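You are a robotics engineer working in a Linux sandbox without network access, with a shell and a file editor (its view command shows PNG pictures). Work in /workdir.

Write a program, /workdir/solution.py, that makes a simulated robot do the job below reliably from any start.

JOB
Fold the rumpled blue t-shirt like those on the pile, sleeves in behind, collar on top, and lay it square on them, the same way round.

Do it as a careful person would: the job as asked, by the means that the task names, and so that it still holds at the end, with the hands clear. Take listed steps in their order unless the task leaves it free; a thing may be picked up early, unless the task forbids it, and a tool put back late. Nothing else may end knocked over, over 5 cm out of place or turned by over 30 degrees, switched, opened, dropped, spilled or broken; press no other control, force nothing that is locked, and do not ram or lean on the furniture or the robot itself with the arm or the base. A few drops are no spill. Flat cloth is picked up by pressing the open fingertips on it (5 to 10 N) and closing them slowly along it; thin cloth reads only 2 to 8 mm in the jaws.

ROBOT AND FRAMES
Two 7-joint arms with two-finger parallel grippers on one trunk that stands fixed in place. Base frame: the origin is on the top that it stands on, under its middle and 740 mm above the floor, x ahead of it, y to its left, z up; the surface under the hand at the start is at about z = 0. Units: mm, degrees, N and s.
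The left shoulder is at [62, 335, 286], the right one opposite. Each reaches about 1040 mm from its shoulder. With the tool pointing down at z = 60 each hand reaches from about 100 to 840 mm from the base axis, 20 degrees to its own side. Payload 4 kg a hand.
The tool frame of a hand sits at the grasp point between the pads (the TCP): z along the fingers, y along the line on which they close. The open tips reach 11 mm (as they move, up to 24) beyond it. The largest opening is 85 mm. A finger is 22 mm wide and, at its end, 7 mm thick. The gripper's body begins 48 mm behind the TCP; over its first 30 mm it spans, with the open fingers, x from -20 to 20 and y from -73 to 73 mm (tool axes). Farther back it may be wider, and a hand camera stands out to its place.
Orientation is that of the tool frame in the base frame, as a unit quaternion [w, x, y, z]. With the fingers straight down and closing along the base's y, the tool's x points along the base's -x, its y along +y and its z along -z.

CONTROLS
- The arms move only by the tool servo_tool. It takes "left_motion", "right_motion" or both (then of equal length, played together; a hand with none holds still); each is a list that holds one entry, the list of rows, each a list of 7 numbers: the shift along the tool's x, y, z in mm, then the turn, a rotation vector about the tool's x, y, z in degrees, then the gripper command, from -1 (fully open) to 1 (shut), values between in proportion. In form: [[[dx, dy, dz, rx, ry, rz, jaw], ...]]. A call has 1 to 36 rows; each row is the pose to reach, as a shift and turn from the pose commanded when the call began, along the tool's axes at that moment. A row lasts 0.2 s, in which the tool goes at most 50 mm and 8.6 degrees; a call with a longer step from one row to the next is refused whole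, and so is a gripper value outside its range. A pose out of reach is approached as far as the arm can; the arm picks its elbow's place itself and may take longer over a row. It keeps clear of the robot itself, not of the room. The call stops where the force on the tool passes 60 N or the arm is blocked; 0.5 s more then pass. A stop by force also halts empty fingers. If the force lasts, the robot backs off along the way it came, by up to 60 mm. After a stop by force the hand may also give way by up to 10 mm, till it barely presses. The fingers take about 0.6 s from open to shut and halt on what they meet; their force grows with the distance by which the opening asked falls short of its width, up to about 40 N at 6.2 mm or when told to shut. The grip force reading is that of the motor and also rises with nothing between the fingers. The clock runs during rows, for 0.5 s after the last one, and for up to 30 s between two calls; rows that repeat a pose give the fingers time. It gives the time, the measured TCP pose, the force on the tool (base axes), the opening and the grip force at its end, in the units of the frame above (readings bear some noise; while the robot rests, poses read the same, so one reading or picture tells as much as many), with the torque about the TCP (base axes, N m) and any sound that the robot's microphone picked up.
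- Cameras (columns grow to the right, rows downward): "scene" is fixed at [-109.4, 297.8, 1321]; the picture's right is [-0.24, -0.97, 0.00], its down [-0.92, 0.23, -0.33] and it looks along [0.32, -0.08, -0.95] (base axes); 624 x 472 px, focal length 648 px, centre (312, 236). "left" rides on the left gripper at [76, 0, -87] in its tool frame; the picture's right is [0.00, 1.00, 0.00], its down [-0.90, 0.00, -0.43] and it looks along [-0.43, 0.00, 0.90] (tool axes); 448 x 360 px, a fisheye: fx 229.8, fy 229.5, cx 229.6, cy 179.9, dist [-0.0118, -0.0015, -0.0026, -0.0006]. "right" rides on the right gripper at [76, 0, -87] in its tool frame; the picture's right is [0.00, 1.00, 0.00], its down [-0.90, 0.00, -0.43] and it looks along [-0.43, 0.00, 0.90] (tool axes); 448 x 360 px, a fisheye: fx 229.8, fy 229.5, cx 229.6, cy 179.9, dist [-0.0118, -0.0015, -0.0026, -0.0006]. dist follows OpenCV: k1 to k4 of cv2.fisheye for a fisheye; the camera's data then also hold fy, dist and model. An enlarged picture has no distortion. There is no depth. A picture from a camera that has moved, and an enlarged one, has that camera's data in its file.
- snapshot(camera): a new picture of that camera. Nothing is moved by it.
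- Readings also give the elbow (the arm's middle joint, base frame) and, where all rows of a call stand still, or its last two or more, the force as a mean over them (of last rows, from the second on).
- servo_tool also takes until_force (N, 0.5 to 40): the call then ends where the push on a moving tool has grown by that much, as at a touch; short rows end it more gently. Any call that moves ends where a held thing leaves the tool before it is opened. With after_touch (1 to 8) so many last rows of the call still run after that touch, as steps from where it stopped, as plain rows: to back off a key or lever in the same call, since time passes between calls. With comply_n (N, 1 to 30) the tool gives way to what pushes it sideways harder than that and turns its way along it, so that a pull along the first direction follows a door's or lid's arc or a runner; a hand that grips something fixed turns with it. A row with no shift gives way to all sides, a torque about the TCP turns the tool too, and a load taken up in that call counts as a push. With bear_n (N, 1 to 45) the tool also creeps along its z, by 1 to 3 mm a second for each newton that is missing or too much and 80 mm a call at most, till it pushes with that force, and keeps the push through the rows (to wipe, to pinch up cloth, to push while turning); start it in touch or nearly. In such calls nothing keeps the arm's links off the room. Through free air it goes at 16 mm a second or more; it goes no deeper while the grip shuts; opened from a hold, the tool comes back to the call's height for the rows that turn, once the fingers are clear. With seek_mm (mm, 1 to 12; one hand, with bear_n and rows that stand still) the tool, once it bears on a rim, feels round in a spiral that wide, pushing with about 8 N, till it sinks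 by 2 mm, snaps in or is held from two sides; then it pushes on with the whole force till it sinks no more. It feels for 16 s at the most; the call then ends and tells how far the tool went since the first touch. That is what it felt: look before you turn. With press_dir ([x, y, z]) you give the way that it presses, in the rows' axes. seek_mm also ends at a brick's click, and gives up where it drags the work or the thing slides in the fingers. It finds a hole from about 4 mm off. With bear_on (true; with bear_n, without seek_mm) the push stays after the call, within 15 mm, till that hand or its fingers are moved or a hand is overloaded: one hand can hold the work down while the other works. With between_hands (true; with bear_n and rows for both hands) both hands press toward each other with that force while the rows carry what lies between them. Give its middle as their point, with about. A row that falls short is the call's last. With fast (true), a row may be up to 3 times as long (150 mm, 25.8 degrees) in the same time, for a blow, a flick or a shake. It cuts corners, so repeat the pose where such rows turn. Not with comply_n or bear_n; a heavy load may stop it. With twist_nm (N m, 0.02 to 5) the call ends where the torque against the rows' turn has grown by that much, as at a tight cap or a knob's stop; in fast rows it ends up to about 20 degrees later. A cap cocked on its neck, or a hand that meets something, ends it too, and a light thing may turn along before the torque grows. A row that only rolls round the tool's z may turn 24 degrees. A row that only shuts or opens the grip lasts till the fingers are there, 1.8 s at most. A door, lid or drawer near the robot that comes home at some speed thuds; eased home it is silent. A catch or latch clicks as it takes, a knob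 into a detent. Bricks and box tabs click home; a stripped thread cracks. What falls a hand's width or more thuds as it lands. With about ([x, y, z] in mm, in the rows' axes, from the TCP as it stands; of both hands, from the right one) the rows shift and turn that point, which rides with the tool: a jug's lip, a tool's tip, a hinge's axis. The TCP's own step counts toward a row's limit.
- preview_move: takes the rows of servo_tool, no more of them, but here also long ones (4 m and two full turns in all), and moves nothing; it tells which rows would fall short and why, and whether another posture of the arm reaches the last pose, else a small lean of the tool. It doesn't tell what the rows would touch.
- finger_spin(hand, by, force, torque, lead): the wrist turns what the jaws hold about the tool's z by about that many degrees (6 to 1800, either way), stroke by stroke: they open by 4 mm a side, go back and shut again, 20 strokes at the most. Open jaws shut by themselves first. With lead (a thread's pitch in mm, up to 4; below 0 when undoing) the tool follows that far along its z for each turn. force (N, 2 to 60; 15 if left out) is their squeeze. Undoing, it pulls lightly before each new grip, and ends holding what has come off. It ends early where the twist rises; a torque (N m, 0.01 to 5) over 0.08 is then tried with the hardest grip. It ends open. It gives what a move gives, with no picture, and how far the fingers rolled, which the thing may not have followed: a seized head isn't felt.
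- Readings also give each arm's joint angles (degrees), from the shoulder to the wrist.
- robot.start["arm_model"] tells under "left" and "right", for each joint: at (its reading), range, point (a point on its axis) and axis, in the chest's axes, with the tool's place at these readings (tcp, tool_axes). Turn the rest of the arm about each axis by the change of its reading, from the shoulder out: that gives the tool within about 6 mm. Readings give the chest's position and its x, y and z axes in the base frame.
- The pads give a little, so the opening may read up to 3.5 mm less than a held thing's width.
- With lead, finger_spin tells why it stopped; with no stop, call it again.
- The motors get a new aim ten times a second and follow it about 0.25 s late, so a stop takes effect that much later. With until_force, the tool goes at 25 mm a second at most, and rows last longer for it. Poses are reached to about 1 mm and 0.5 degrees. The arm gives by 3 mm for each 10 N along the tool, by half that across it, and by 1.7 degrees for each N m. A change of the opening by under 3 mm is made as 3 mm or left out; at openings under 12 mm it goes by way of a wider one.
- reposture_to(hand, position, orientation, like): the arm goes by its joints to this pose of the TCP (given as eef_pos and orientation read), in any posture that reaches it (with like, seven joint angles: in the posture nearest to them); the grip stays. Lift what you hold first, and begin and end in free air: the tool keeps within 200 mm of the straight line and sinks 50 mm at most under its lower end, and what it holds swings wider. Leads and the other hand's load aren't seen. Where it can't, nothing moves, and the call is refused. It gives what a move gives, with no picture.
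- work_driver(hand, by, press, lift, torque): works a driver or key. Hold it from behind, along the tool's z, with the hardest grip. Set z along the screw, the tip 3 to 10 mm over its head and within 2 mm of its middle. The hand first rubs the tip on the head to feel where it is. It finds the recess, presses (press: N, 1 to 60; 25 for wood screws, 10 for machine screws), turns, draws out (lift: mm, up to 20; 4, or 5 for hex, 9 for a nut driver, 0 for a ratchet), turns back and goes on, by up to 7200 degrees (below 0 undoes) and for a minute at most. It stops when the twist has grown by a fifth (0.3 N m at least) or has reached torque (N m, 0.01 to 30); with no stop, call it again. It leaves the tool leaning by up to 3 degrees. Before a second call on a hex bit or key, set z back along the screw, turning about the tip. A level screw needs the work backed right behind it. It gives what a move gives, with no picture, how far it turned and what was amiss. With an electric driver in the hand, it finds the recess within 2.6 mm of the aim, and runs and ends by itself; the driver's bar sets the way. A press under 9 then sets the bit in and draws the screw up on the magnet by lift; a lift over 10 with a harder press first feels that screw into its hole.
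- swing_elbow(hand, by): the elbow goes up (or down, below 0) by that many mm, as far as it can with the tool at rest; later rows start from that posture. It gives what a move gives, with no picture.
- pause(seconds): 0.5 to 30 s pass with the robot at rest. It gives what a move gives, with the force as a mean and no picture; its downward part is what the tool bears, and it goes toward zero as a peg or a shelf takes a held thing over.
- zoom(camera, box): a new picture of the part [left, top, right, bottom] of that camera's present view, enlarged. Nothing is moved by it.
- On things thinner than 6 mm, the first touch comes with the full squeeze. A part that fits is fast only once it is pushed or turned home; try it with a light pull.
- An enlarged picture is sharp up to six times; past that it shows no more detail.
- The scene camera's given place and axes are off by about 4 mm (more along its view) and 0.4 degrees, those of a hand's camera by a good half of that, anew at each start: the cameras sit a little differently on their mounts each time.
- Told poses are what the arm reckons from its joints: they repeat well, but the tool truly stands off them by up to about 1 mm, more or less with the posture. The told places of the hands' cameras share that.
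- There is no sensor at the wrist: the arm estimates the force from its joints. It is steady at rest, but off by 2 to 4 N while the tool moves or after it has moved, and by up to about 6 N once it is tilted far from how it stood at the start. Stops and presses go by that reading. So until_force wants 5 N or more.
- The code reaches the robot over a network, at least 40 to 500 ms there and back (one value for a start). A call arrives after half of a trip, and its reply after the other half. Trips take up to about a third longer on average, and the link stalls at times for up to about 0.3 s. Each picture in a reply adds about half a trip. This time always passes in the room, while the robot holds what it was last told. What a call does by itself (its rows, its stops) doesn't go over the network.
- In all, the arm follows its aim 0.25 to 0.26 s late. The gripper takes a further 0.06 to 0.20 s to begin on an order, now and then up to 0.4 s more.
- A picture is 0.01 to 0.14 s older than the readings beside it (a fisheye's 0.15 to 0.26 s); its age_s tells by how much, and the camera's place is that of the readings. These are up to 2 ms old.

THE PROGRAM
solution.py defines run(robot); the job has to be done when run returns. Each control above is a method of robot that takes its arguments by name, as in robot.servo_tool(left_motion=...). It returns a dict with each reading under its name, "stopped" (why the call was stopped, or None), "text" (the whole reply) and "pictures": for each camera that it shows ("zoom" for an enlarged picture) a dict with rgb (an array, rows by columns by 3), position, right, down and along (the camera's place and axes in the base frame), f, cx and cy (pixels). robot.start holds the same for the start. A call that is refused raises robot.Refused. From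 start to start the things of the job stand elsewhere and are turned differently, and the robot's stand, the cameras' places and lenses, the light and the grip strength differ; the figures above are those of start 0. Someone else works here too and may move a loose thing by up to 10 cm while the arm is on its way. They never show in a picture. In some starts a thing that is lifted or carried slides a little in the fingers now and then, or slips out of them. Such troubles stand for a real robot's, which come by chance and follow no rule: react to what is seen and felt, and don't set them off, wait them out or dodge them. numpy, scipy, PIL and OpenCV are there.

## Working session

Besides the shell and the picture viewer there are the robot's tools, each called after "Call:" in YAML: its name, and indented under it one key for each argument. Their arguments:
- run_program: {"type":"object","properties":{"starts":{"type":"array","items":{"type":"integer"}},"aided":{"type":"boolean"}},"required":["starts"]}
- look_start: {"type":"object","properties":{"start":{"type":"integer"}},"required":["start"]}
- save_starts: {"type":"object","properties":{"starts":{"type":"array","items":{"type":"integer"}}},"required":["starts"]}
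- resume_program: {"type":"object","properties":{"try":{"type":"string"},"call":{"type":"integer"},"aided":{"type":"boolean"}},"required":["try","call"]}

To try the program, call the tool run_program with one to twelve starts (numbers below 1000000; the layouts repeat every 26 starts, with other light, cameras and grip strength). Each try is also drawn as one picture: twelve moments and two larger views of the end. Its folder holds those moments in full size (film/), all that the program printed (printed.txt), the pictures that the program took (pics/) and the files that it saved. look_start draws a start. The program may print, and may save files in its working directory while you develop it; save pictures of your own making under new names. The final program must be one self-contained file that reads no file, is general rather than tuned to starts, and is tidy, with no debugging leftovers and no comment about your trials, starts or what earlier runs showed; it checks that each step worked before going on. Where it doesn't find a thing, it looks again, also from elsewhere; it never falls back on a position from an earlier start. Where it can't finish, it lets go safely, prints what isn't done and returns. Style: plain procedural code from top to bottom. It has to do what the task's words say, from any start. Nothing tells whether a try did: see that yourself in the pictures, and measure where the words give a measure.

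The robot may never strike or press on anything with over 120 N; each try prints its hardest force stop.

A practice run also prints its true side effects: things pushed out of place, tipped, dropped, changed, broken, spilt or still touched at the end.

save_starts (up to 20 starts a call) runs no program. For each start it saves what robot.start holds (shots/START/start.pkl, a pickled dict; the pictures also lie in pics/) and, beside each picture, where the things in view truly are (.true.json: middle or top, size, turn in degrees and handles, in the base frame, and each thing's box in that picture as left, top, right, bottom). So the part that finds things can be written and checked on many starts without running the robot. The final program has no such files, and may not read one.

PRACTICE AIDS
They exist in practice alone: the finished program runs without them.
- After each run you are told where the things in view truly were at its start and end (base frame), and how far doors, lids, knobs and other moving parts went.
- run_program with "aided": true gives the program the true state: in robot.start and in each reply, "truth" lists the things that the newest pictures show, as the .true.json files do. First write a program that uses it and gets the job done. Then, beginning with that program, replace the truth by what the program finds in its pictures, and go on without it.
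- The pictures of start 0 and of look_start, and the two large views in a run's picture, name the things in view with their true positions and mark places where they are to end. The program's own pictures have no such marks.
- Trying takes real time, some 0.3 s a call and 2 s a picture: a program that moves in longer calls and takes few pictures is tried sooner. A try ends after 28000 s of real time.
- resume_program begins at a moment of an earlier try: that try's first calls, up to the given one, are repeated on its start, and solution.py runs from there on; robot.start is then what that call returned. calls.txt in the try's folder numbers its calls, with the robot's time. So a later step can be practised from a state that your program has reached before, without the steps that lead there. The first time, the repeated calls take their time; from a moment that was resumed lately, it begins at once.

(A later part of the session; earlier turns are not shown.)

```bash
cd /workdir; cat src/3_see.py src/4_plan.py
```

```text
# ------------------------------------------------------------------ seeing

def pixels(picture, points, z):
    """Where points at height z show in a hand camera's picture, and whether they do."""
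    offset = np.stack([points.real, points.imag, np.full(points.shape, z)], -1) - picture["position"]
    flat = offset @ picture["right"] + 1j * (offset @ picture["down"])
    angle = np.arctan2(abs(flat), offset @ picture["along"])
    flat *= angle * np.polyval([*picture["dist"][::-1], 1], angle ** 2) / (abs(flat) + 1e-9)
    column, row = picture["cx"] + picture["f"] * flat.real, picture["cy"] + picture["fy"] * flat.imag
    height, width = picture["rgb"].shape[:2]
    fingers = (flat.imag > 0.34) | (abs(abs(flat.real) - 0.39) < 0.6 * flat.imag - 0.01) & (flat.imag > 0.1)
    seen = (angle < 1.03) & (column > 1) & (column < width - 2) & (row > 1) & ~fingers
    return column.astype(np.float32), row.astype(np.float32), seen


def sample(image, points):
    index = (points - CORNER) / CELL
    return image[np.clip(np.rint(index.real), 0, CELLS - 1).astype(int), np.clip(np.rint(index.imag), 0, CELLS - 1).astype(int)]


def opened(mask, cells):
    disc = cv2.getStructuringElement(cv2.MORPH_ELLIPSE, (cells, cells))
    return cv2.morphologyEx(mask.astype(np.uint8), cv2.MORPH_OPEN, disc) > 0


def depth_in(mask):
    """Distance from a mask's outline, in mm, positive inside."""
    inside, outside = (cv2.distanceTransform(m.astype(np.uint8), cv2.DIST_L2, 5) for m in (mask, ~mask))
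    return CELL * np.where(mask, inside - 0.5, 0.5 - outside)


def glaring(picture):
    return (picture["rgb"].min(2) > 245).mean() > 0.15


def plan_view(picture, z=5):
    """A picture seen from above at height z, in colours relative to the table's."""
    column, row, seen = pixels(picture, PLAN, z)
    rgb = cv2.remap(cv2.GaussianBlur(picture["rgb"], (0, 0), 0.6), column, row, cv2.INTER_LINEAR)
    on_table = world["on_table"] if "on_table" in world else abs(PLAN - 200) < 450
    colours = rgb[seen & on_table]
    if len(colours) < 500:
        colours = rgb[seen]
    split = cv2.threshold(colours[:, 0].copy(), 0, 255, cv2.THRESH_OTSU)[0]
    colour = rgb.astype(np.float32) / np.median(colours[colours[:, 0] > split], axis=0).astype(np.float32)
    red, green, blue = colour.transpose(2, 0, 1)
    cloth = opened(seen & ((blue - red > 0.04) & (red > 0.6) if glaring(picture) else blue - 1.25 * red > 0.08), 3)
    labels, count = ndimage.label(seen & ~cloth)
    size, by_cloth, by_edge = (np.bincount(labels[where], minlength=count + 1)
                               for where in (seen, ndimage.binary_dilation(cloth), ndimage.binary_dilation(~seen)))
    filled = cloth | (labels > 0) & ((size * CELL ** 2 < 22000) & (by_cloth > 1.8 * by_edge))[labels]
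    return {"seen": seen, "cloth": filled, "print": filled & (red > 0.65), "red": red, "blue": blue, "z": z, "eye": picture["position"],
            "tan": seen & (red > 1.2 * blue) & (red > 0.55),
            "table": seen & (green > 0.7) & (abs(blue - red) < 0.11 * green) & (abs(green - red) < 0.07 * green)}


def photo(hand):
    """A picture from a hand's camera, taken again if it is badly exposed."""
    for _ in range(2):
        picture = rig["robot"].snapshot(camera=hand)["pictures"][hand]
        rig["n"] += 1; log(" ", rig["n"], "snap", hand)  #dev
        if hand == "scene": return  #dev
        rig["dazzled"][hand] = glaring(picture)
        if not glaring(picture) and np.percentile(picture["rgb"], 90) > 70:
            break
    return picture


def pile_box():
    return (place(world["pile"], -FOLD_LENGTH / 2), world["pile"][1]), FOLD_LENGTH / 2, FOLD_HALF


def patches(mask):
    """The middles of the two largest patches in a mask."""
    labels, count = ndimage.label(ndimage.binary_dilation(mask, iterations=12))
    return [PLAN[mask & (labels == 1 + i)].mean() for i in np.argsort(-np.bincount(labels[mask], minlength=count + 1)[1:])[:2]]


def find_table(views):
    """The rectangle round the robot's foot that holds the most table and the least else."""
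    votes = sum(np.where(view["table"], 1.0, -1.0) * (view["seen"] & ~view["cloth"]) for view in views)
    votes = np.clip(votes, -1, 1) - 0.02
    steps = np.arange(-1100, 1101, 10.0)
    middle, best = len(steps) // 2, (-np.inf,)
    for way in turn(np.arange(0, 90, 1.5)):
        grid = sample(np.pad(votes[1:-1, 1:-1], 1, constant_values=-0.02), way * (steps[:, None] + 1j * steps))
        spans = [slice(middle - 15, middle + 15)] * 2
        for axis in (0, 1) * 3:
            sums = np.cumsum(grid[:, spans[1]].sum(1) if axis == 0 else grid[spans[0]].sum(0))
            spans[axis] = slice(np.argmin(sums[:middle - 10]) + 1, middle + 10 + np.argmax(sums[middle + 10:]) + 1)
        best = max(best, (grid[spans[0], spans[1]].sum(), bearing(way), *[(steps[s][0], steps[s][-1]) for s in spans]))
    way, (x0, x1), (y0, y1) = turn(best[1]), best[2], best[3]
    halves = (x1 - x0) / 2 + 5, (y1 - y0) / 2 + 5
    return (way * complex(x0 + x1, y0 + y1) / 2, way * (1 if halves[0] > halves[1] else 1j)), max(halves), min(halves)


def find_bench(views):
    """The bench with the tan top that stands against a long edge of the table, as a box that points away from it."""
    votes = sum(np.where(view["tan"], 1, -1) * view["seen"] for view in views)
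    (centre, way), length, half = world["table"]
    along, beyond = np.arange(-length - 200, length + 200, 10), half + np.arange(-60, 170, 10)
    bench, most = ((centre + 5000j * way, 1j * way), 400, 400), 6
    for frame in ((centre, way), (centre, -way)):
        band = np.sign(sample(votes, place(frame, along[:, None] + 1j * beyond)))
        score = np.where((band[:, 10:] > 0).mean(1) > 0.15, 1, np.where(band[:, 10:].any(1), -1, 0.01))
        sums = np.r_[0, np.cumsum(score)]
        last = np.argmax(sums - np.minimum.accumulate(sums))
        first = np.argmin(sums[:last + 1])
        if sums[last] - sums[first] > most:
            share = (band[first:last] > 0).sum(0)
            edge, ends = beyond[np.argmax(share > share.max() / 2)] - 5, along[[first, last - 1]]
            bench = (place(frame, ends.mean() + 1j * (edge + 400)), 1j * frame[1]), 400, np.ptp(ends) / 2 + 100
            most = sums[last] - sums[first]
    return bench


def top_edge(across):
    """The shirt's outline along the neck, shoulders and sleeves."""
    slope = np.interp(abs(across), [NECK_HALF, SEAM_HALF, SLEEVE_HALF], [0, SEAM_DOWN, SLEEVE_DOWN])
    return 1j * across - slope - NECK_DIP * over(1 - (across / NECK_HALF) ** 2)


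def find_pile(view, centre):
    """The frame of a folded shirt whose print lies near centre, or None."""
    printed = PLAN[opened(view["print"], 2) & (abs(PLAN - centre) < 190)]
    if len(printed) < 300:
        return None
    side, back = np.linspace(-125, 125, 21), np.linspace(-70, -320, 9)
    outline = np.r_[top_edge(side) - 6, back + 139j, 4 - FOLD_LENGTH + 1j * side[::-2], back[::-1] - 139j] + FOLD_LENGTH / 2
    band, depth = mesh([-42, -48, -54], side[3:-3]), depth_in(view["cloth"])
    centre, way = printed.mean(), 1
    for size, angles in ((6, np.arange(0, 360, 4.0)), (2.5, np.arange(-4, 4.1)), (1, np.arange(-1.2, 1.3, 0.3))):
        steps = size * np.arange(-4, 5)
        frames = (centre + mesh(steps, steps))[:, None, None], (way * turn(angles))[:, None]
        at = place(frames, outline)
        miss = np.where(sample(view["seen"], at), np.minimum(abs(sample(depth, at)), 12), 6).mean(-1)
        way_round = (sample(view["red"], place(frames, band)) - sample(view["red"], place(frames, -band))).mean(-1)
        i, j = np.unravel_index(np.argmin(miss - 15 * np.minimum(way_round, 0.15)), miss.shape)
        centre, way = frames[0][i, 0, 0], frames[1][j, 0]
    log("pile", fr((centre, way)), "miss %.1f %.2f" % (miss[i, j], way_round[i, j]))  #dev
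    return (centre + FOLD_LENGTH / 2 * way, way) if miss[i, j] < 6 and way_round[i, j] > 0.08 else None


def find_shirt(view):
    """Adds to a view the loose shirt's mask, and where the view can tell about it."""
    eye = complex(*view["eye"][:2])
    at_top = eye + (PLAN - eye) * (view["eye"][2] - PILE_Z) / (view["eye"][2] - view["z"])
    hidden = np.maximum(inside(pile_box(), PLAN), inside(pile_box(), at_top)) > -13
    view["pile_moved"] = (view["table"] & ~view["cloth"] & (inside(pile_box(), at_top) > 15)).sum() * CELL ** 2 > 3000
    view["known"] = view["seen"] & ~hidden & (inside(world["table"], PLAN) > -15)
    labels, count = ndimage.label(opened(view["cloth"] & view["known"], 5))
    sizes = np.bincount(labels.ravel(), minlength=2)[1:]
    if sizes.max() * CELL ** 2 < 2500:
        view["shirt"] = np.zeros_like(hidden)
    else:
        view["shirt"] = ndimage.binary_dilation(labels == 1 + np.argmax(sizes), iterations=4) & view["cloth"] & view["known"]
    return view


def outline_of(mask):
    """The outline of a mask, counter-clockwise, with a point every CELL."""
    cells = max(cv2.findContours(mask.astype(np.uint8), cv2.RETR_EXTERNAL, cv2.CHAIN_APPROX_NONE)[0], key=len)[::-1, 0]
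    points = CORNER + CELL * (ndimage.gaussian_filter1d(cells.astype(float), 1.2, axis=0, mode="wrap") @ [1j, 1])
    if (points.conj() * np.roll(points, -1)).imag.sum() < 0:
        points = points[::-1]
    run = np.cumsum(abs(points - np.roll(points, 1)))
    return np.interp(np.arange(0, run[-1], CELL), run, points, period=run[-1])


def find_yoke(view):
    """The shirt's frame and the edges of its shoulders from the neck outward, if they lie open.

    The neck is a hollow between two corners of the outline, with a straight edge beyond each.
    """
    if not view["shirt"].any():
        return None, None
    outline = outline_of(view["shirt"])
    first, count = (a.ravel()[:, None] for a in np.meshgrid(np.arange(len(outline)), np.arange(36, 69)))
    neck = outline[np.rint(first + count * np.linspace(0, 1, 15)).astype(int) % len(outline)]
    edges = outline[np.array([first - np.arange(110), first + count + np.arange(110)]) % len(outline)]
    chord = neck[:, -1:] - neck[:, :1]
    frame = (neck[:, :1] + neck[:, -1:]) / 2, chord / (abs(chord) + 1e-6) / 1j + 1e-9
    neck, bow = local(frame, neck), 1 - np.linspace(-1, 1, 15) ** 2
    dip = -neck.real @ bow / (bow @ bow)
    miss = 0.6 * abs(neck.real + dip[:, None] * bow).mean(1) + 0.2 * abs(dip - 18) + 0.035 * abs(abs(chord[:, 0]) - 2 * NECK_HALF)
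    corner = bearing((np.roll(outline, -6) - outline) / (outline - np.roll(outline, 6) + 1e-6))
    smooth = []
    for side, edge, end in zip((-1, 1), local(frame, edges), (first, first + count)):
        run = edge[:, 26] - edge[:, 0] + 1e-6
        miss += 0.4 * abs(((edge[:, :27] - edge[:, :1]) / run[:, None]).imag).mean(1) * abs(run) + 0.04 * abs(side * bearing(run) - 115)
        miss += 0.1 * over(38, corner[end[:, 0] % len(outline)])
        smooth.append((abs(corner[(end + side * np.arange(10, 110)) % len(outline)]) < 18).mean(1))
    miss += 8 * (1 - np.maximum(*smooth))
    clear = depth_in(view["known"]) > 4
    miss += 6 * (~sample(clear, np.c_[place(frame, neck), edges[0, :, :30], edges[1, :, :30]])).mean(1)
    printed = PLAN[opened(view["print"] & view["shirt"], 2)]
    if len(printed) > 150:
        miss += np.minimum(0.03 * abs(local(frame, printed.mean())[:, 0] + PRINT_DOWN), 4) - 1.5
    i = np.argmin(miss)
    frame = frame[0][i, 0], frame[1][i, 0]
    chest = place(frame, mesh(np.arange(-150, -50, 20), np.arange(-100, 101, 20)))
    filled = (sample(view["shirt"], chest) | ~sample(view["known"], chest)).mean()
    far = abs(first[:, 0] - first[i, 0]) > 30  #dev
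    log("yoke", fr(frame), "miss %.1f next %.1f filled %.2f dip %.0f chord %.0f" % (miss[i], miss[far].min(), filled, dip[i], abs(chord[i, 0])), ri(local(frame, edges[:, i, 30])), len(printed) and ri(local(frame, printed.mean())))  #dev
    V["last"] = frame, edges[:, i, :44]  #dev
    return (frame, edges[:, i]) if miss[i] < 8.3 and dip[i] > 5 and filled > 0.85 else (None, None)


def find_print(view, mask):
    """The frame of the shirt within mask, if the whole print on its chest lies flat in view."""
    printed = view["print"] & mask
    if printed.sum() < 300:
        return None
    level = (np.median(view["blue"][mask & view["cloth"]]) + np.percentile(view["blue"][printed], 90)) / 2
    white = opened(printed & (view["blue"] > level), 5)
    V["white"] = white  #dev
    labels, count = ndimage.label(ndimage.binary_dilation(white, iterations=5))
    points = PLAN[white & (labels == 1 + np.argmax(np.bincount(labels[white], minlength=2)[1:]))]
    if len(points) < 300:
        return None
    frame = points.mean(), 1j * turn(bearing(((points - points.mean()) ** 2).sum()) / 2)
    band = mesh(np.arange(-55, -25, 3), np.arange(-85, 86, 5))
    way_round = (sample(view["red"], place(frame, band)) - sample(view["red"], place(frame, -band))).mean()
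    frame = frame[0], frame[1] * np.copysign(1, way_round)
    columns = np.arange(-88, 89, 2.0)
    upper = sample(white, place(frame, np.arange(0, 35, 0.5) + 1j * columns[:, None])).sum(1) / 2
    whole = upper > 0.7 * np.median(upper)
    frame = frame[0], frame[1] * turn(-np.degrees(np.polyfit(columns[whole], upper[whole], 1)[0]) if whole.sum() > 9 else 0)
    points = local(frame, points)
    along, across = np.percentile(points.real, [2, 98]), np.percentile(points.imag, [0.5, 99.5])
    log("print", fr(frame), len(points), ri(along), ri(across), "%.2f" % way_round)  #dev
    if abs(np.ptp(across) - PRINT_WIDTH) > 18 or abs(np.ptp(along) - PRINT_HEIGHT) > 9 or abs(way_round) < 0.03:
        return None
    return place(frame, PRINT_DOWN + 1j * across.mean()), frame[1]


def face_up(view, frame):
    return sample(view["print"], place(frame, mesh(np.arange(-280, -120, 4), np.arange(-130, 131, 4)))).sum() > 25


def cross_fold(view, frame):
    """How far below the neck the cloth ends, and by how many degrees that edge is askew; None where it doesn't show."""
    down, across = np.arange(200, 520), np.arange(-190, 191, 10.0)
    columns = place(frame, 1j * across[:, None] - down)
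    ends = np.argmin(np.c_[sample(view["shirt"], columns)[:, :-1], np.zeros(len(across), bool)], axis=1)
    shown = sample(view["known"], place(frame, 1j * across - down[ends] - 3)) & (ends > 0) | (down[ends] > FOLD_LENGTH + 40)
    log("ends", ri(np.where(shown, down[ends], 0)[::2]))  #dev
    if shown.sum() < 6:
        return None
    slope = stats.theilslopes(down[ends][shown], across[shown])[0] if np.ptp(across[shown]) > 150 else 0
    return np.median((down[ends] - slope * across)[shown]), np.degrees(slope)


def side_edges(view, frame, down):
    """How far the cloth reaches from the middle to either side, that far below the neck."""
    across = np.arange(SHIRT_HALF + 1.0)
    lines = place(frame, np.arange(-30, 31, 10) - down + 1j * np.multiply.outer([1, -1], across)[..., None])
    cloth = (sample(view["shirt"], lines) | ~sample(view["known"], lines)).all(-1)
    return np.cumprod(cloth, axis=1).sum(1)


# ------------------------------------------------------------------ choosing places
# Costs are in mm by which something is too near, too far or off the table.

def room(points):
    """Distance from the pile, the post's foot and the arms' bases."""
    posts = [abs(points - post) - 50 for post in (0, -80, *rig["base"].values())]
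    return np.minimum.reduce([-inside(pile_box(), points), *posts])


def crowding(points, margin):
    return over(margin, room(points)) + over(margin, inside(world["table"], points))


def by_bench(points, margin=0):
    """Cost of a hand that is low at points."""
    return 3 * over(inside(world["bench"], points), -BENCH_GAP - margin)


def overhang(points, most):
    """Cost of cloth that reaches more than most past the table's edge, or touches the bench."""
    return over(-most, inside(world["table"], points)) + 2 * over(inside(world["bench"], points), -20)


def off_line(point, start, end):
    share = np.clip(((point - start) / (end - start + 1e-6)).real, 0, 1)
    return abs(start + share * (end - start) - point)


def strain(hand, points, nearest=275, farthest=710):
    """Cost of reaching points; the default range is that of an upright tool on the table."""
    base = rig["base"][hand]
    radius = abs(points - base)
    return (over(nearest, radius) + over(radius, farthest) + 5 * over(OUTWARD[hand] * heading(hand, points), 175)
            + over(130, off_line(POST, base, points)) + over(190, off_line(rig["base"][OTHER[hand]], base, points)))


def clash(points):
    """Cost of two hands that stand in the way of each other's arms."""
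    left, right, bases = points["left"], points["right"], rig["base"]
    gap = np.minimum(off_line(left, bases["right"], right), off_line(right, bases["left"], left))

    def side(point, start, end):
        return np.sign(((point - start) / (end - start + 1e-6)).imag)

    crossed = ((side(left, bases["right"], right) != side(bases["left"], bases["right"], right))
               & (side(right, bases["left"], left) != side(bases["right"], bases["left"], left)))
    gap = np.where(crossed, -gap, gap)
    return over(190, gap) + 3 * over(135, gap)


def pair_cost(points, nearest=160, farthest=820):
    return sum(strain(hand, points[hand], nearest, farthest) for hand in HANDS) + clash(points)


def pinch_cost(points, closing, margin):
    """Cost of pinching with both hands, with a margin for errors; a tool may tilt about the line of closing but not along it."""
    total = pair_cost(points, 160 + margin, 840 - margin)
    for hand, point in points.items():
        out = point - rig["base"][hand]
        tilting = over(250 + margin, abs(out)) + over(abs(out), 730 - margin)
        total = total + (0.15 + abs((unit(out) / closing).real)) * tilting + crowding(point, 25 + margin) + by_bench(point, 5 + margin) / 2
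    return total


def either_way(one, other, nearest, farthest):
    """Cost of taking two points, each with the hand that suits it."""
    return np.minimum(*(pair_cost(dict(zip(hands, (one, other))), nearest, farthest) for hands in (HANDS, HANDS[::-1])))


def covered(frame, start, end, half, margin, points):
    """Cost of points that are under a strip of cloth along a frame, or within margin of it."""
    strip = (place(frame, (start + end) / 2), frame[1]), (end - start) / 2, half
    return sum(over(inside(strip, point), -margin) for point in points)


def swept_cost(*strip):
    depth = covered(*strip, (0, *rig["base"].values()))
    return 2 * depth + 4 * over(depth, 35)


def path_cost(frame, grips, high, low):
    """Cost of a pair of hands that passes offsets in a frame, first high and then low."""
    return (2 * sum(pair_cost(placed(frame, grips, offset)) for offset in (*high, *low))
            + 2 * sum(by_bench(point) for offset in low for point in placed(frame, grips, offset).values()))


def pile_cost(*strip):
    return covered(*strip, place(world["pile"], np.r_[mesh([-33, -FOLD_LENGTH], [-FOLD_HALF, FOLD_HALF]), -FOLD_LENGTH / 2, 0]))


def any_closing(hand, point, wish):
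    """The wished line of closing, or one on which both fingertips touch where the tool has to tilt."""
    out = point - rig["base"][hand]
    return wish / abs(wish) if abs(least_tilt(np.array([abs(out)]), np.zeros(1))[0]) < 3.5 else 1j * out / abs(out)


def apart(half, along=0):
    """Grips in a frame, to both sides of its axis."""
    return {hand: along + 1j * OUTWARD[hand] * half for hand in HANDS}


def placed(frame, points, offset=0):
    return {hand: place(frame, point + offset) for hand, point in points.items()}


def best_frame(cost):
    """The frame on the table with the least cost, and that cost."""
    origins = PLAN[::16, ::16][inside(world["table"], PLAN[::16, ::16]) > -40]
    ways = turn(np.arange(0, 360, 10.0))
    for size in (10, 4, 0):
        frames = np.repeat(origins, len(ways)), np.tile(ways, len(origins))
        costs = cost(frames)
        origin, way = (part[np.argmin(costs)] for part in frames)
        steps = size * np.arange(-4, 5)
        origins, ways = origin + mesh(steps, steps), way * turn(steps / 4)
    return (origin, way), costs.min()


def look(points, z=5, hands=HANDS):
    """Take a picture of points with the empty hand that sees them best."""
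    options = []
    for hand in hands:
        headings = OUTWARD[hand] * np.arange(-80, 171, 10.0)
        radius, out, swivel = (a.ravel() for a in np.meshgrid(np.arange(260, 601, 40.0), headings, np.arange(-90, 91, 30.0)))
        stand = rig["base"][hand] + radius * turn(out)
        eye = stand + 76 * turn(out + swivel)
        seen = (points - eye[:, None]) / turn(out + swivel)[:, None]
        height = LOOK_Z + 110 - z
        cost = (over(seen.real, 0.3 * height) + 0.3 * over(-0.6 * height, seen.real) + 0.7 * over(-0.8 * height, seen.real)
                + over(abs(seen.imag), height)).max(1) + 400 * rig["dazzled"][hand]
        cost += 0.2 * abs(eye - points.mean()) + 0.05 * abs(stand - spot(hand)) + 0.1 * abs(swivel)
        cost += 5 * (over(120, off_line(POST, rig["base"][hand], stand)) + over(150, abs(eye - POST))) + over(abs(out), 100)
        if holds(OTHER[hand]):
            for busy in rig["busy"]:
                cost += 5 * (clash({hand: stand, OTHER[hand]: busy}) + over(250, np.minimum(abs(stand - busy), abs(eye - busy) + 30)))
        i = np.argmin(cost)
        options.append((cost[i], hand, aim(stand[i], LOOK_Z, out[i] + swivel[i], OPEN, 0j)))
    _, hand, goal = min(options, key=lambda option: option[0])
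    return hand, goal


def view_of(points, z=5):
    """A plan view of points, with the other hand out of the way."""
    hand, goal = look(points, z)
    move(leg({hand: goal, OTHER[hand]: rest(OTHER[hand])}, 100), leg({}, rows=1))
    return plan_view(photo(hand), z)
```

```bash
cd /workdir; sed -n 1,300p src/5_job.py
```

```text
# ------------------------------------------------------------------ the steps of the job

def glance(stands):
    """Pictures from hands at (degrees outward, radius, yaw outward)."""
    move(leg({hand: aim(rig["base"][hand] + radius * turn(out * OUTWARD[hand]), LOOK_Z, yaw * OUTWARD[hand], OPEN, 0j)
              for hand, (out, radius, yaw) in stands.items()}, 100), leg({}, rows=2))
    return [photo(hand) for hand in stands]


def survey():
    """Find the table, the bench beside it, the pile and roughly the shirt."""
    for hand in HANDS:
        straighten(hand)
    pictures = []
    for out, radius in ((30, 380), (-15, 380), (75, 380), (160, 330)):
        if "pile" in world:
            break
        pictures += glance(dict.fromkeys(HANDS, (out, radius, out)))
        if out < 75:
            continue
        for hand in HANDS:
            if out < 90 and rig["dazzled"][OTHER[hand]] and not rig["dazzled"][hand]:
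                pictures += glance({hand: (-65, 560, 0)})
        clear = [picture for picture in pictures if not glaring(picture)]
        views = [plan_view(picture, 0) for picture in (clear if len(clear) > 3 else pictures)]
        world["table"] = find_table(views)
        world["on_table"] = inside(world["table"], PLAN) > 0
        world["bench"] = find_bench([plan_view(picture, BENCH_Z) for picture in clear or pictures])
        log("table", fr(world["table"][0]), ri(world["table"][1:]), "bench", fr(world["bench"][0]), ri(world["bench"][1:]))  #dev
        cloth = np.any([view["cloth"] for view in views], axis=0) & world["on_table"]
        printed = np.any([opened(view["print"], 3) for view in views], axis=0) & world["on_table"]
        for centre in patches(printed) + (patches(opened(cloth, 21)) if out > 90 else []):
            if "pile" not in world:
                locate_pile(centre)
    if "pile" not in world:
        raise RuntimeError("I can't find the pile")
    loose = opened(cloth & (inside(pile_box(), PLAN) < -40), 21)
    if not loose.any():
        raise RuntimeError("I can't find the shirt")
    return PLAN[loose]


def locate_pile(centre):
    for _ in range(2):
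        frame = find_pile(view_of(centre + 230 * turn(np.arange(0, 360, 45)), PILE_Z - 5), centre)
        if frame:
            world["pile"] = frame
            if abs(pile_box()[0][0] - centre) < 60:
                return
            centre = pile_box()[0][0]


def ring(points, margin=30):
    """A few points round a set of points."""
    ways = turn(np.arange(0, 360, 30))
    return points[np.argmax((points / ways[:, None]).real, axis=1)] + margin * ways


def see_shirt(points):
    """A view of the loose shirt, which is expected at points."""
    for _ in range(3):
        view = find_shirt(view_of(ring(points)))
        if view["pile_moved"]:
            log("PILE MOVED")  #dev
            locate_pile(pile_box()[0][0])
            view = find_shirt(view)
        if not view["shirt"].any():
            points = PLAN[world["on_table"] & (PLAN.real > 50) & (room(PLAN) > 100)]
            continue
        cut = ndimage.binary_dilation(view["shirt"]) & ~view["seen"] & (inside(world["table"], PLAN) > 0)
        if cut.sum() * CELL < 200 or find_print(view, view["shirt"]) or find_yoke(view)[0]:
            break
        points = np.r_[PLAN[view["shirt"]], PLAN[cut] + 0.3 * (PLAN[cut] - PLAN[view["shirt"]].mean())]
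    return view


def take_heap(view):
    """Take a heap by its top. Tells the hand."""
    eye = complex(*view["eye"][:2])
    centre = eye + 0.9 * (PLAN[view["shirt"]].mean() - eye)
    hand = min(HANDS, key=lambda h: strain(h, centre, 190) + 15 * (h == world["sleeve_hand"]))
    log("heap", hand, ri(centre))  #dev
    move(leg({hand: aim(centre, 240, heading(hand, centre), OPEN, 0j), OTHER[hand]: rest(OTHER[hand])}, 100),
         leg({hand: aim(z=130)}, 60), leg({hand: aim(z=72)}, 25), leg({hand: aim(gap=20)}, rows=2), leg({hand: aim(gap=SHUT)}))
    check_hold(hand)
    return hand


def take_corner(view, target=None, wished=None):
    """Pinch a corner of a shirt that lies anyhow, if it can be near target and with the wished hand. Tells the hand."""
    centre, cloth = PLAN[view["shirt"]].mean(), view["shirt"] | ~view["known"]
    depth = depth_in(cloth)
    rim = PLAN[view["shirt"] & (depth > 12) & (depth < 16)]
    cost = 3 * crowding(rim, 25) + 3 * by_bench(rim, 15) + 500 * sample(ndimage.uniform_filter(cloth.astype(np.float32), 45), rim)
    cost += -0.3 * abs(rim - centre) if target is None else 1.5 * abs(rim - target)
    cost += sum(3 * over(60, abs(rim - point)) for point in world["tried"][-3:])
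    costs = {hand: cost + 2 * strain(hand, rim, 250, 750) + 150 * (hand == OTHER.get(wished)) for hand in HANDS}
    hand = min(HANDS, key=lambda h: costs[h].min())
    point = rim[np.argmin(costs[hand])]
    world["tried"].append(point)
    log("corner", hand, ri(point), target is not None and ri(target), wished)  #dev
    move(leg({OTHER[hand]: rest(OTHER[hand])}, 100))
    pinch({hand: point}, {hand: any_closing(hand, point, 1j * (point - centre))})
    return hand


def trail(holder, top, first=()):
    """Hang the shirt from one hand and lay its lowest part on the table.

    Tells the tip of that tail, the way in which it was drawn, and the length that hung.
    """
    taker, run, sink = OTHER[holder], 430, 310

    def cost(frame):
        total = sum(crowding(place(frame, s), 120) for s in (30, 110, 190)) + crowding(place(frame, 300), 60) + crowding(place(frame, run), 20) / 2
        total = total + 3 * sum(strain(taker, place(frame, s), 300, 690) for s in (20, 190))
        total = total + 3 * sum(strain(holder, place(frame, s), 250, 720) for s in (0, run / 2, run))
        total = total + 3 * clash({taker: place(frame, 190), holder: place(frame, run)})
        return total + 0.1 * abs(place(frame, run) - rig["base"][holder]) + 0.1 * abs(frame[0] - rig["base"][taker]) + 0.03 * abs(frame[0] - spot(holder))

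    frame, worst = best_frame(cost)
    log("trail", holder, fr(frame), "cost %.0f" % worst)  #dev
    rig["busy"] = place(frame, np.array([0, run / 2, run]))
    _, stand = look(place(frame, mesh([-70, 260], [-110, 110])), hands=[taker])
    start = frame[0]
    legs = [*first, leg({holder: aim(z=max(rig["state"][holder][2], 200))}, 60),
            leg({holder: aim(start, min(top + 80, 800), heading(holder, start), lean=0j), taker: stand}, 80), leg({}, rows=2)]
    for _ in range(3):
        move(*legs, *[leg({holder: aim(place(frame, share * run), top - share * sink)}, 55) for share in (0, 0.25, 0.5, 0.75, 1)])
        check_hold(holder)
        points = local(frame, PLAN[find_shirt(plan_view(photo(taker)))["shirt"]])
        points = points[(abs(points.imag) < 200) & (points.real > -200)]
        landing = np.min(points.real, initial=run)
        length = top - landing * sink / run
        log("tail top %.0f landing %.0f" % (top, landing))  #dev
        if landing < -50 and top < 700:
            top = min(top + 250, 790)
        elif landing > 220:
            top = max(length + 50 if landing < 330 else top - 230, sink + 90)
        else:
            tip = points[np.argmin(points.real)]
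            return place(frame, points[abs(points - tip) < 32].mean()), frame[1], length
        legs = [leg({holder: aim(start, min(top + 60, 800))}, 80), leg({}, rows=2)]
    raise RuntimeError("no tail of the shirt shows on the table")


def tauten(grips, most):
    """Draw the hands apart till the cloth between them pulls. Tells the grips, as far apart as they then are."""
    span = abs(spot("left") - spot("right"))
    move(pair_leg(spanned(spots(), span + most), rig["state"]["left"][2], 5), until_force=6)
    check_hold(*HANDS)
    log("taut %.0f from %.0f, grips %.0f" % (abs(spot("left") - spot("right")) - 5, span, abs(grips["left"] - grips["right"])))  #dev
    return spanned(grips, abs(spot("left") - spot("right")) - 5)


def lift(shift, z):
    """Raise what both hands have pinched, toward the bulk of the cloth."""
    move(leg(both(z=60), 35), pair_leg({hand: spot(hand) + shift for hand in HANDS}, z, 60))
    check_hold(*HANDS)


def carry(*legs):
    """Move the hanging shirt and let it come to rest."""
    move(*legs, leg({}, rows=3))
    check_hold(*HANDS)
    photo("scene")  #dev


def laying(frame, grips, path):
    """Legs that take the grips through a path of (offset in the frame, z)."""
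    return [pair_leg(placed(frame, grips, offset), z) for offset, z in path]


def lay(legs):
    move(*legs, leg(both(gap=36), rows=2))
    draw_out(HANDS)


def plan_spread(half, sleeve_hand):
    """Where to lay a shirt that hangs by a sleeve and a hem corner, so that its shoulders can be taken.

    Tells the cost, the frame of the held line at the end, and each hand's side in it.
    """
    neck_line = np.array([-110 + 344j, -239 + 280j, -330 + 166j, -363 + 24j])
    shoulders = np.array([-150 + 310j, -345 + 75j])

    def cost(frame, side):
        grips = apart(side * half)
        total = 1.5 * path_cost(frame, grips, [-SPREAD_RUN], [-180, 0])
        total = total + sum(overhang(point, 0) for point in placed(frame, grips).values())
        total = total + sum(2 * overhang(place(frame, point), most) for most, points in
                            ((-100, [0]), (0, [-200j, 200j]), (150, mesh([-380], [-250, 250])), (150, mesh([-SPREAD_RUN], [-130, 130]))) for point in points)
        total = total + swept_cost(frame, -SPREAD_RUN, 0, half, 85) + 120 * over(frame[1].real)
        for hand in HANDS:
            shape = (lambda p: p) if side * OUTWARD[hand] > 0 else np.conj
            bad = sum(crowding(place(frame, point), 45) for point in shape(neck_line)) + sum(by_bench(place(frame, point), 25) for point in shape(shoulders))
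            bad = bad + 2 * either_way(*(place(frame, point) for point in shape(shoulders)), 280, 720)
            total = total + (1.0 if hand == sleeve_hand else 0.25) * np.minimum(bad, 250 + 0.1 * bad)
        return total

    (frame, worst), side = min(((best_frame(lambda f: cost(f, side)), side) for side in (1, -1)), key=lambda option: option[0][1])
    return worst, frame, side


def spread(hang, sleeve_hand):
    """Draw the shirt taut between the hands and lay it down. Tells the stage and where it lies."""
    worst, frame, side = plan_spread(hang / 2 - 20, sleeve_hand)
    log("spread", sleeve_hand, fr(frame), side, "cost %.0f" % worst)  #dev
    slack, wider = (placed(frame, apart(side * span / 2), 170 - SPREAD_RUN) for span in (hang - 170, hang - 110))
    low = min(HANDS, key=lambda hand: rig["state"][hand][2])
    move(leg({low: aim(z=150)}, 60), leg({hand: aim(point, 560, heading(hand, point)) for hand, point in slack.items()}, 70, paired=True),
         pair_leg(wider, 560, 30))
    check_hold(*HANDS)
    grips = tauten(apart(side), 190)
    photo("scene")  #dev
    lay(laying(frame, grips, ((-SPREAD_RUN, 510), (5 - SPREAD_RUN, 470), (-SPREAD_RUN / 2, 255), (0, 40))))
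    world["sleeve_end"] = place(frame, grips[sleeve_hand]), sleeve_hand
    return "spread", place(frame, mesh([-430, -50], [grip.imag for grip in grips.values()]))


def shake_out(holder, top, sleeve_hand):
    """Pass the lowest point from hand to hand till a sleeve and the far corner of the hem are held, and lay the shirt out."""
    first, passed = (), False
    for _ in range(6):
        tip, way, length = trail(holder, top, first)
        taker = OTHER[holder]
        log("tip", ri(tip), "hang %.0f" % length)  #dev
        try:
            pinch({taker: tip}, {taker: any_closing(taker, tip, 1j * way)})
        except RuntimeError:
            let_go([taker])
            first = ()
            continue
        if length > 640 and holds(holder) and passed:
            return spread(length, sleeve_hand)
        first = [leg({holder: aim(gap=OPEN), taker: aim(z=70)}, rows=3),
                 leg({holder: aim(spot(holder) + 30 * way, max(rig["state"][holder][2] + 60, 330)), taker: aim(z=200)}, 70)]
        holder, top, passed = taker, 790, True
    raise RuntimeError("the shirt doesn't hang out")


def shoulder_grips(frame, edges, up):
    """Where each hand takes a shoulder, on the table and in the frame of the shirt face up, and the cost of reaching there.

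    The farther out the shoulders are taken, the flatter the shirt hangs; but the edge has to lie straight up to there.
    """
    pattern = top_edge(np.arange(NECK_HALF, SLEEVE_HALF, 1.0))
    pattern = np.interp(CELL * np.arange(edges.shape[1]), np.cumsum(abs(np.diff(pattern, prepend=pattern[0]))), pattern)
    at = np.flatnonzero((pattern.imag > 110) & (pattern.imag < WIDE_GRIP + 2))[::-3]
    bend = over(np.maximum.accumulate(abs(pattern - pattern[0]) - abs(edges - edges[:, :1]), axis=1)[:, at + 4], 4)
    on_table, in_frame = edges[:, at] - 13 * frame[1], pattern[at] - 13
    single = crowding(on_table, 15) + by_bench(on_table, 5) + 4 * bend - 0.5 * in_frame.imag
    options = []
    for hands in (HANDS, HANDS[::-1]):
        reach = pair_cost(dict(zip(hands, (on_table[0][:, None], on_table[1]))), 230, 770)
        cost = reach + single[0][:, None] + single[1]
        i, j = np.unravel_index(np.argmin(cost), cost.shape)
        grips = dict(zip(hands, (in_frame[i].conj(), in_frame[j]) if up else (in_frame[i], in_frame[j].conj())))
        options.append((cost[i, j] + 0.25 * world["flat"][np.sign(grips["left"].imag)], dict(zip(hands, (on_table[0, i], on_table[1, j]))),
                        grips, reach[i, j] + (crowding(on_table, 15) + by_bench(on_table, 5))[[0, 1], [i, j]].sum()))
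    return min(options, key=lambda option: option[0])[1:]


def plan_flat(grips):
    """Where to lay the shirt flat from these grips, so that its chest shows and its waist can be taken."""
    def cost(frame):
        total = path_cost(frame, grips, [-FLAT_RUN], [-180, 0])
        total = total + np.minimum(*(2.5 * pinch_cost(placed(frame, apart(side * 205), -WAIST_LINE), frame[1], 25)
                                     + 0.5 * world["doubled"][side] for side in (1, -1)))
        total = total + sum(crowding(place(frame, p), 30) for p in mesh([-150, -240], [-100, 100]))
        total = total + 0.3 * sum(crowding(place(frame, p), 15) for p in (73j, -73j, *mesh([-300, -400], [-SHIRT_HALF, 0, SHIRT_HALF])))
        total = total + sum(overhang(place(frame, p), 90) for p in mesh([-60, -FLAT_RUN - 40], [-SHIRT_HALF, SHIRT_HALF]))
        total = total + 0.3 * pile_cost(frame, -SHIRT_LENGTH, -40, SHIRT_HALF, 10)
        return total + swept_cost(frame, 40 - SHIRT_LENGTH, -60, SHIRT_HALF, 55) + 0.1 * swept_cost(frame, -290, -150, SLEEVE_HALF, 50)

    return best_frame(cost)


def lay_flat(view, frame, points, grips):
    """Hang the shirt by its shoulders and lay it flat, face up."""
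    middle, gap = sum(points.values()) / 2, 44
    closings = {hand: any_closing(hand, point, frame[1]) for hand, point in points.items()}
    shifts = {hand: closings[hand] * ((middle - point) / abs(middle - point) / closings[hand]).real * gap / 2 for hand, point in points.items()}
    grips = {hand: point - 1j * np.sign(point.imag) * (3 + abs(shifts[hand])) for hand, point in grips.items()}
    goal, worst = plan_flat(grips)
    log("lay flat", fr(frame), "up" if face_up(view, frame) else "down", ri(list(points.values())), ri(list(grips.values())), "to", fr(goal), "cost %.0f" % worst)  #dev
    run = max(run for run in range(FLAT_RUN, 681, 20) if run == FLAT_RUN or (
        pair_cost(placed(goal, grips, -run)) + swept_cost(goal, -run - 50, -FLAT_RUN - 50, SHIRT_HALF, 60) < 20
        and not overhang(place(goal, mesh([-run - 50], [-200, 200])), 70).any()))
    pinch(points, closings, goals=placed(goal, grips), gap=gap, shifts=shifts)
    lift(0.6 * (PLAN[view["shirt"]].mean() - middle), 450)
    grips = tauten(grips, 70 + over(abs(grips["left"] - grips["right"]), abs(points["left"] - points["right"])))
    carry(pair_leg(placed(goal, grips, -run), 690, 60))
    log("run", run)  #dev
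    lay(laying(goal, grips, ((-run, 40 + 0.85 * run), (-run / 2, 40 + 0.42 * run), (0, 35))))
    world["laid"] = goal
    return "flat", place(goal, mesh([10, -450], [-250, 250]))


def side_grips(side, collar_hand, length=FOLD_LENGTH):
```

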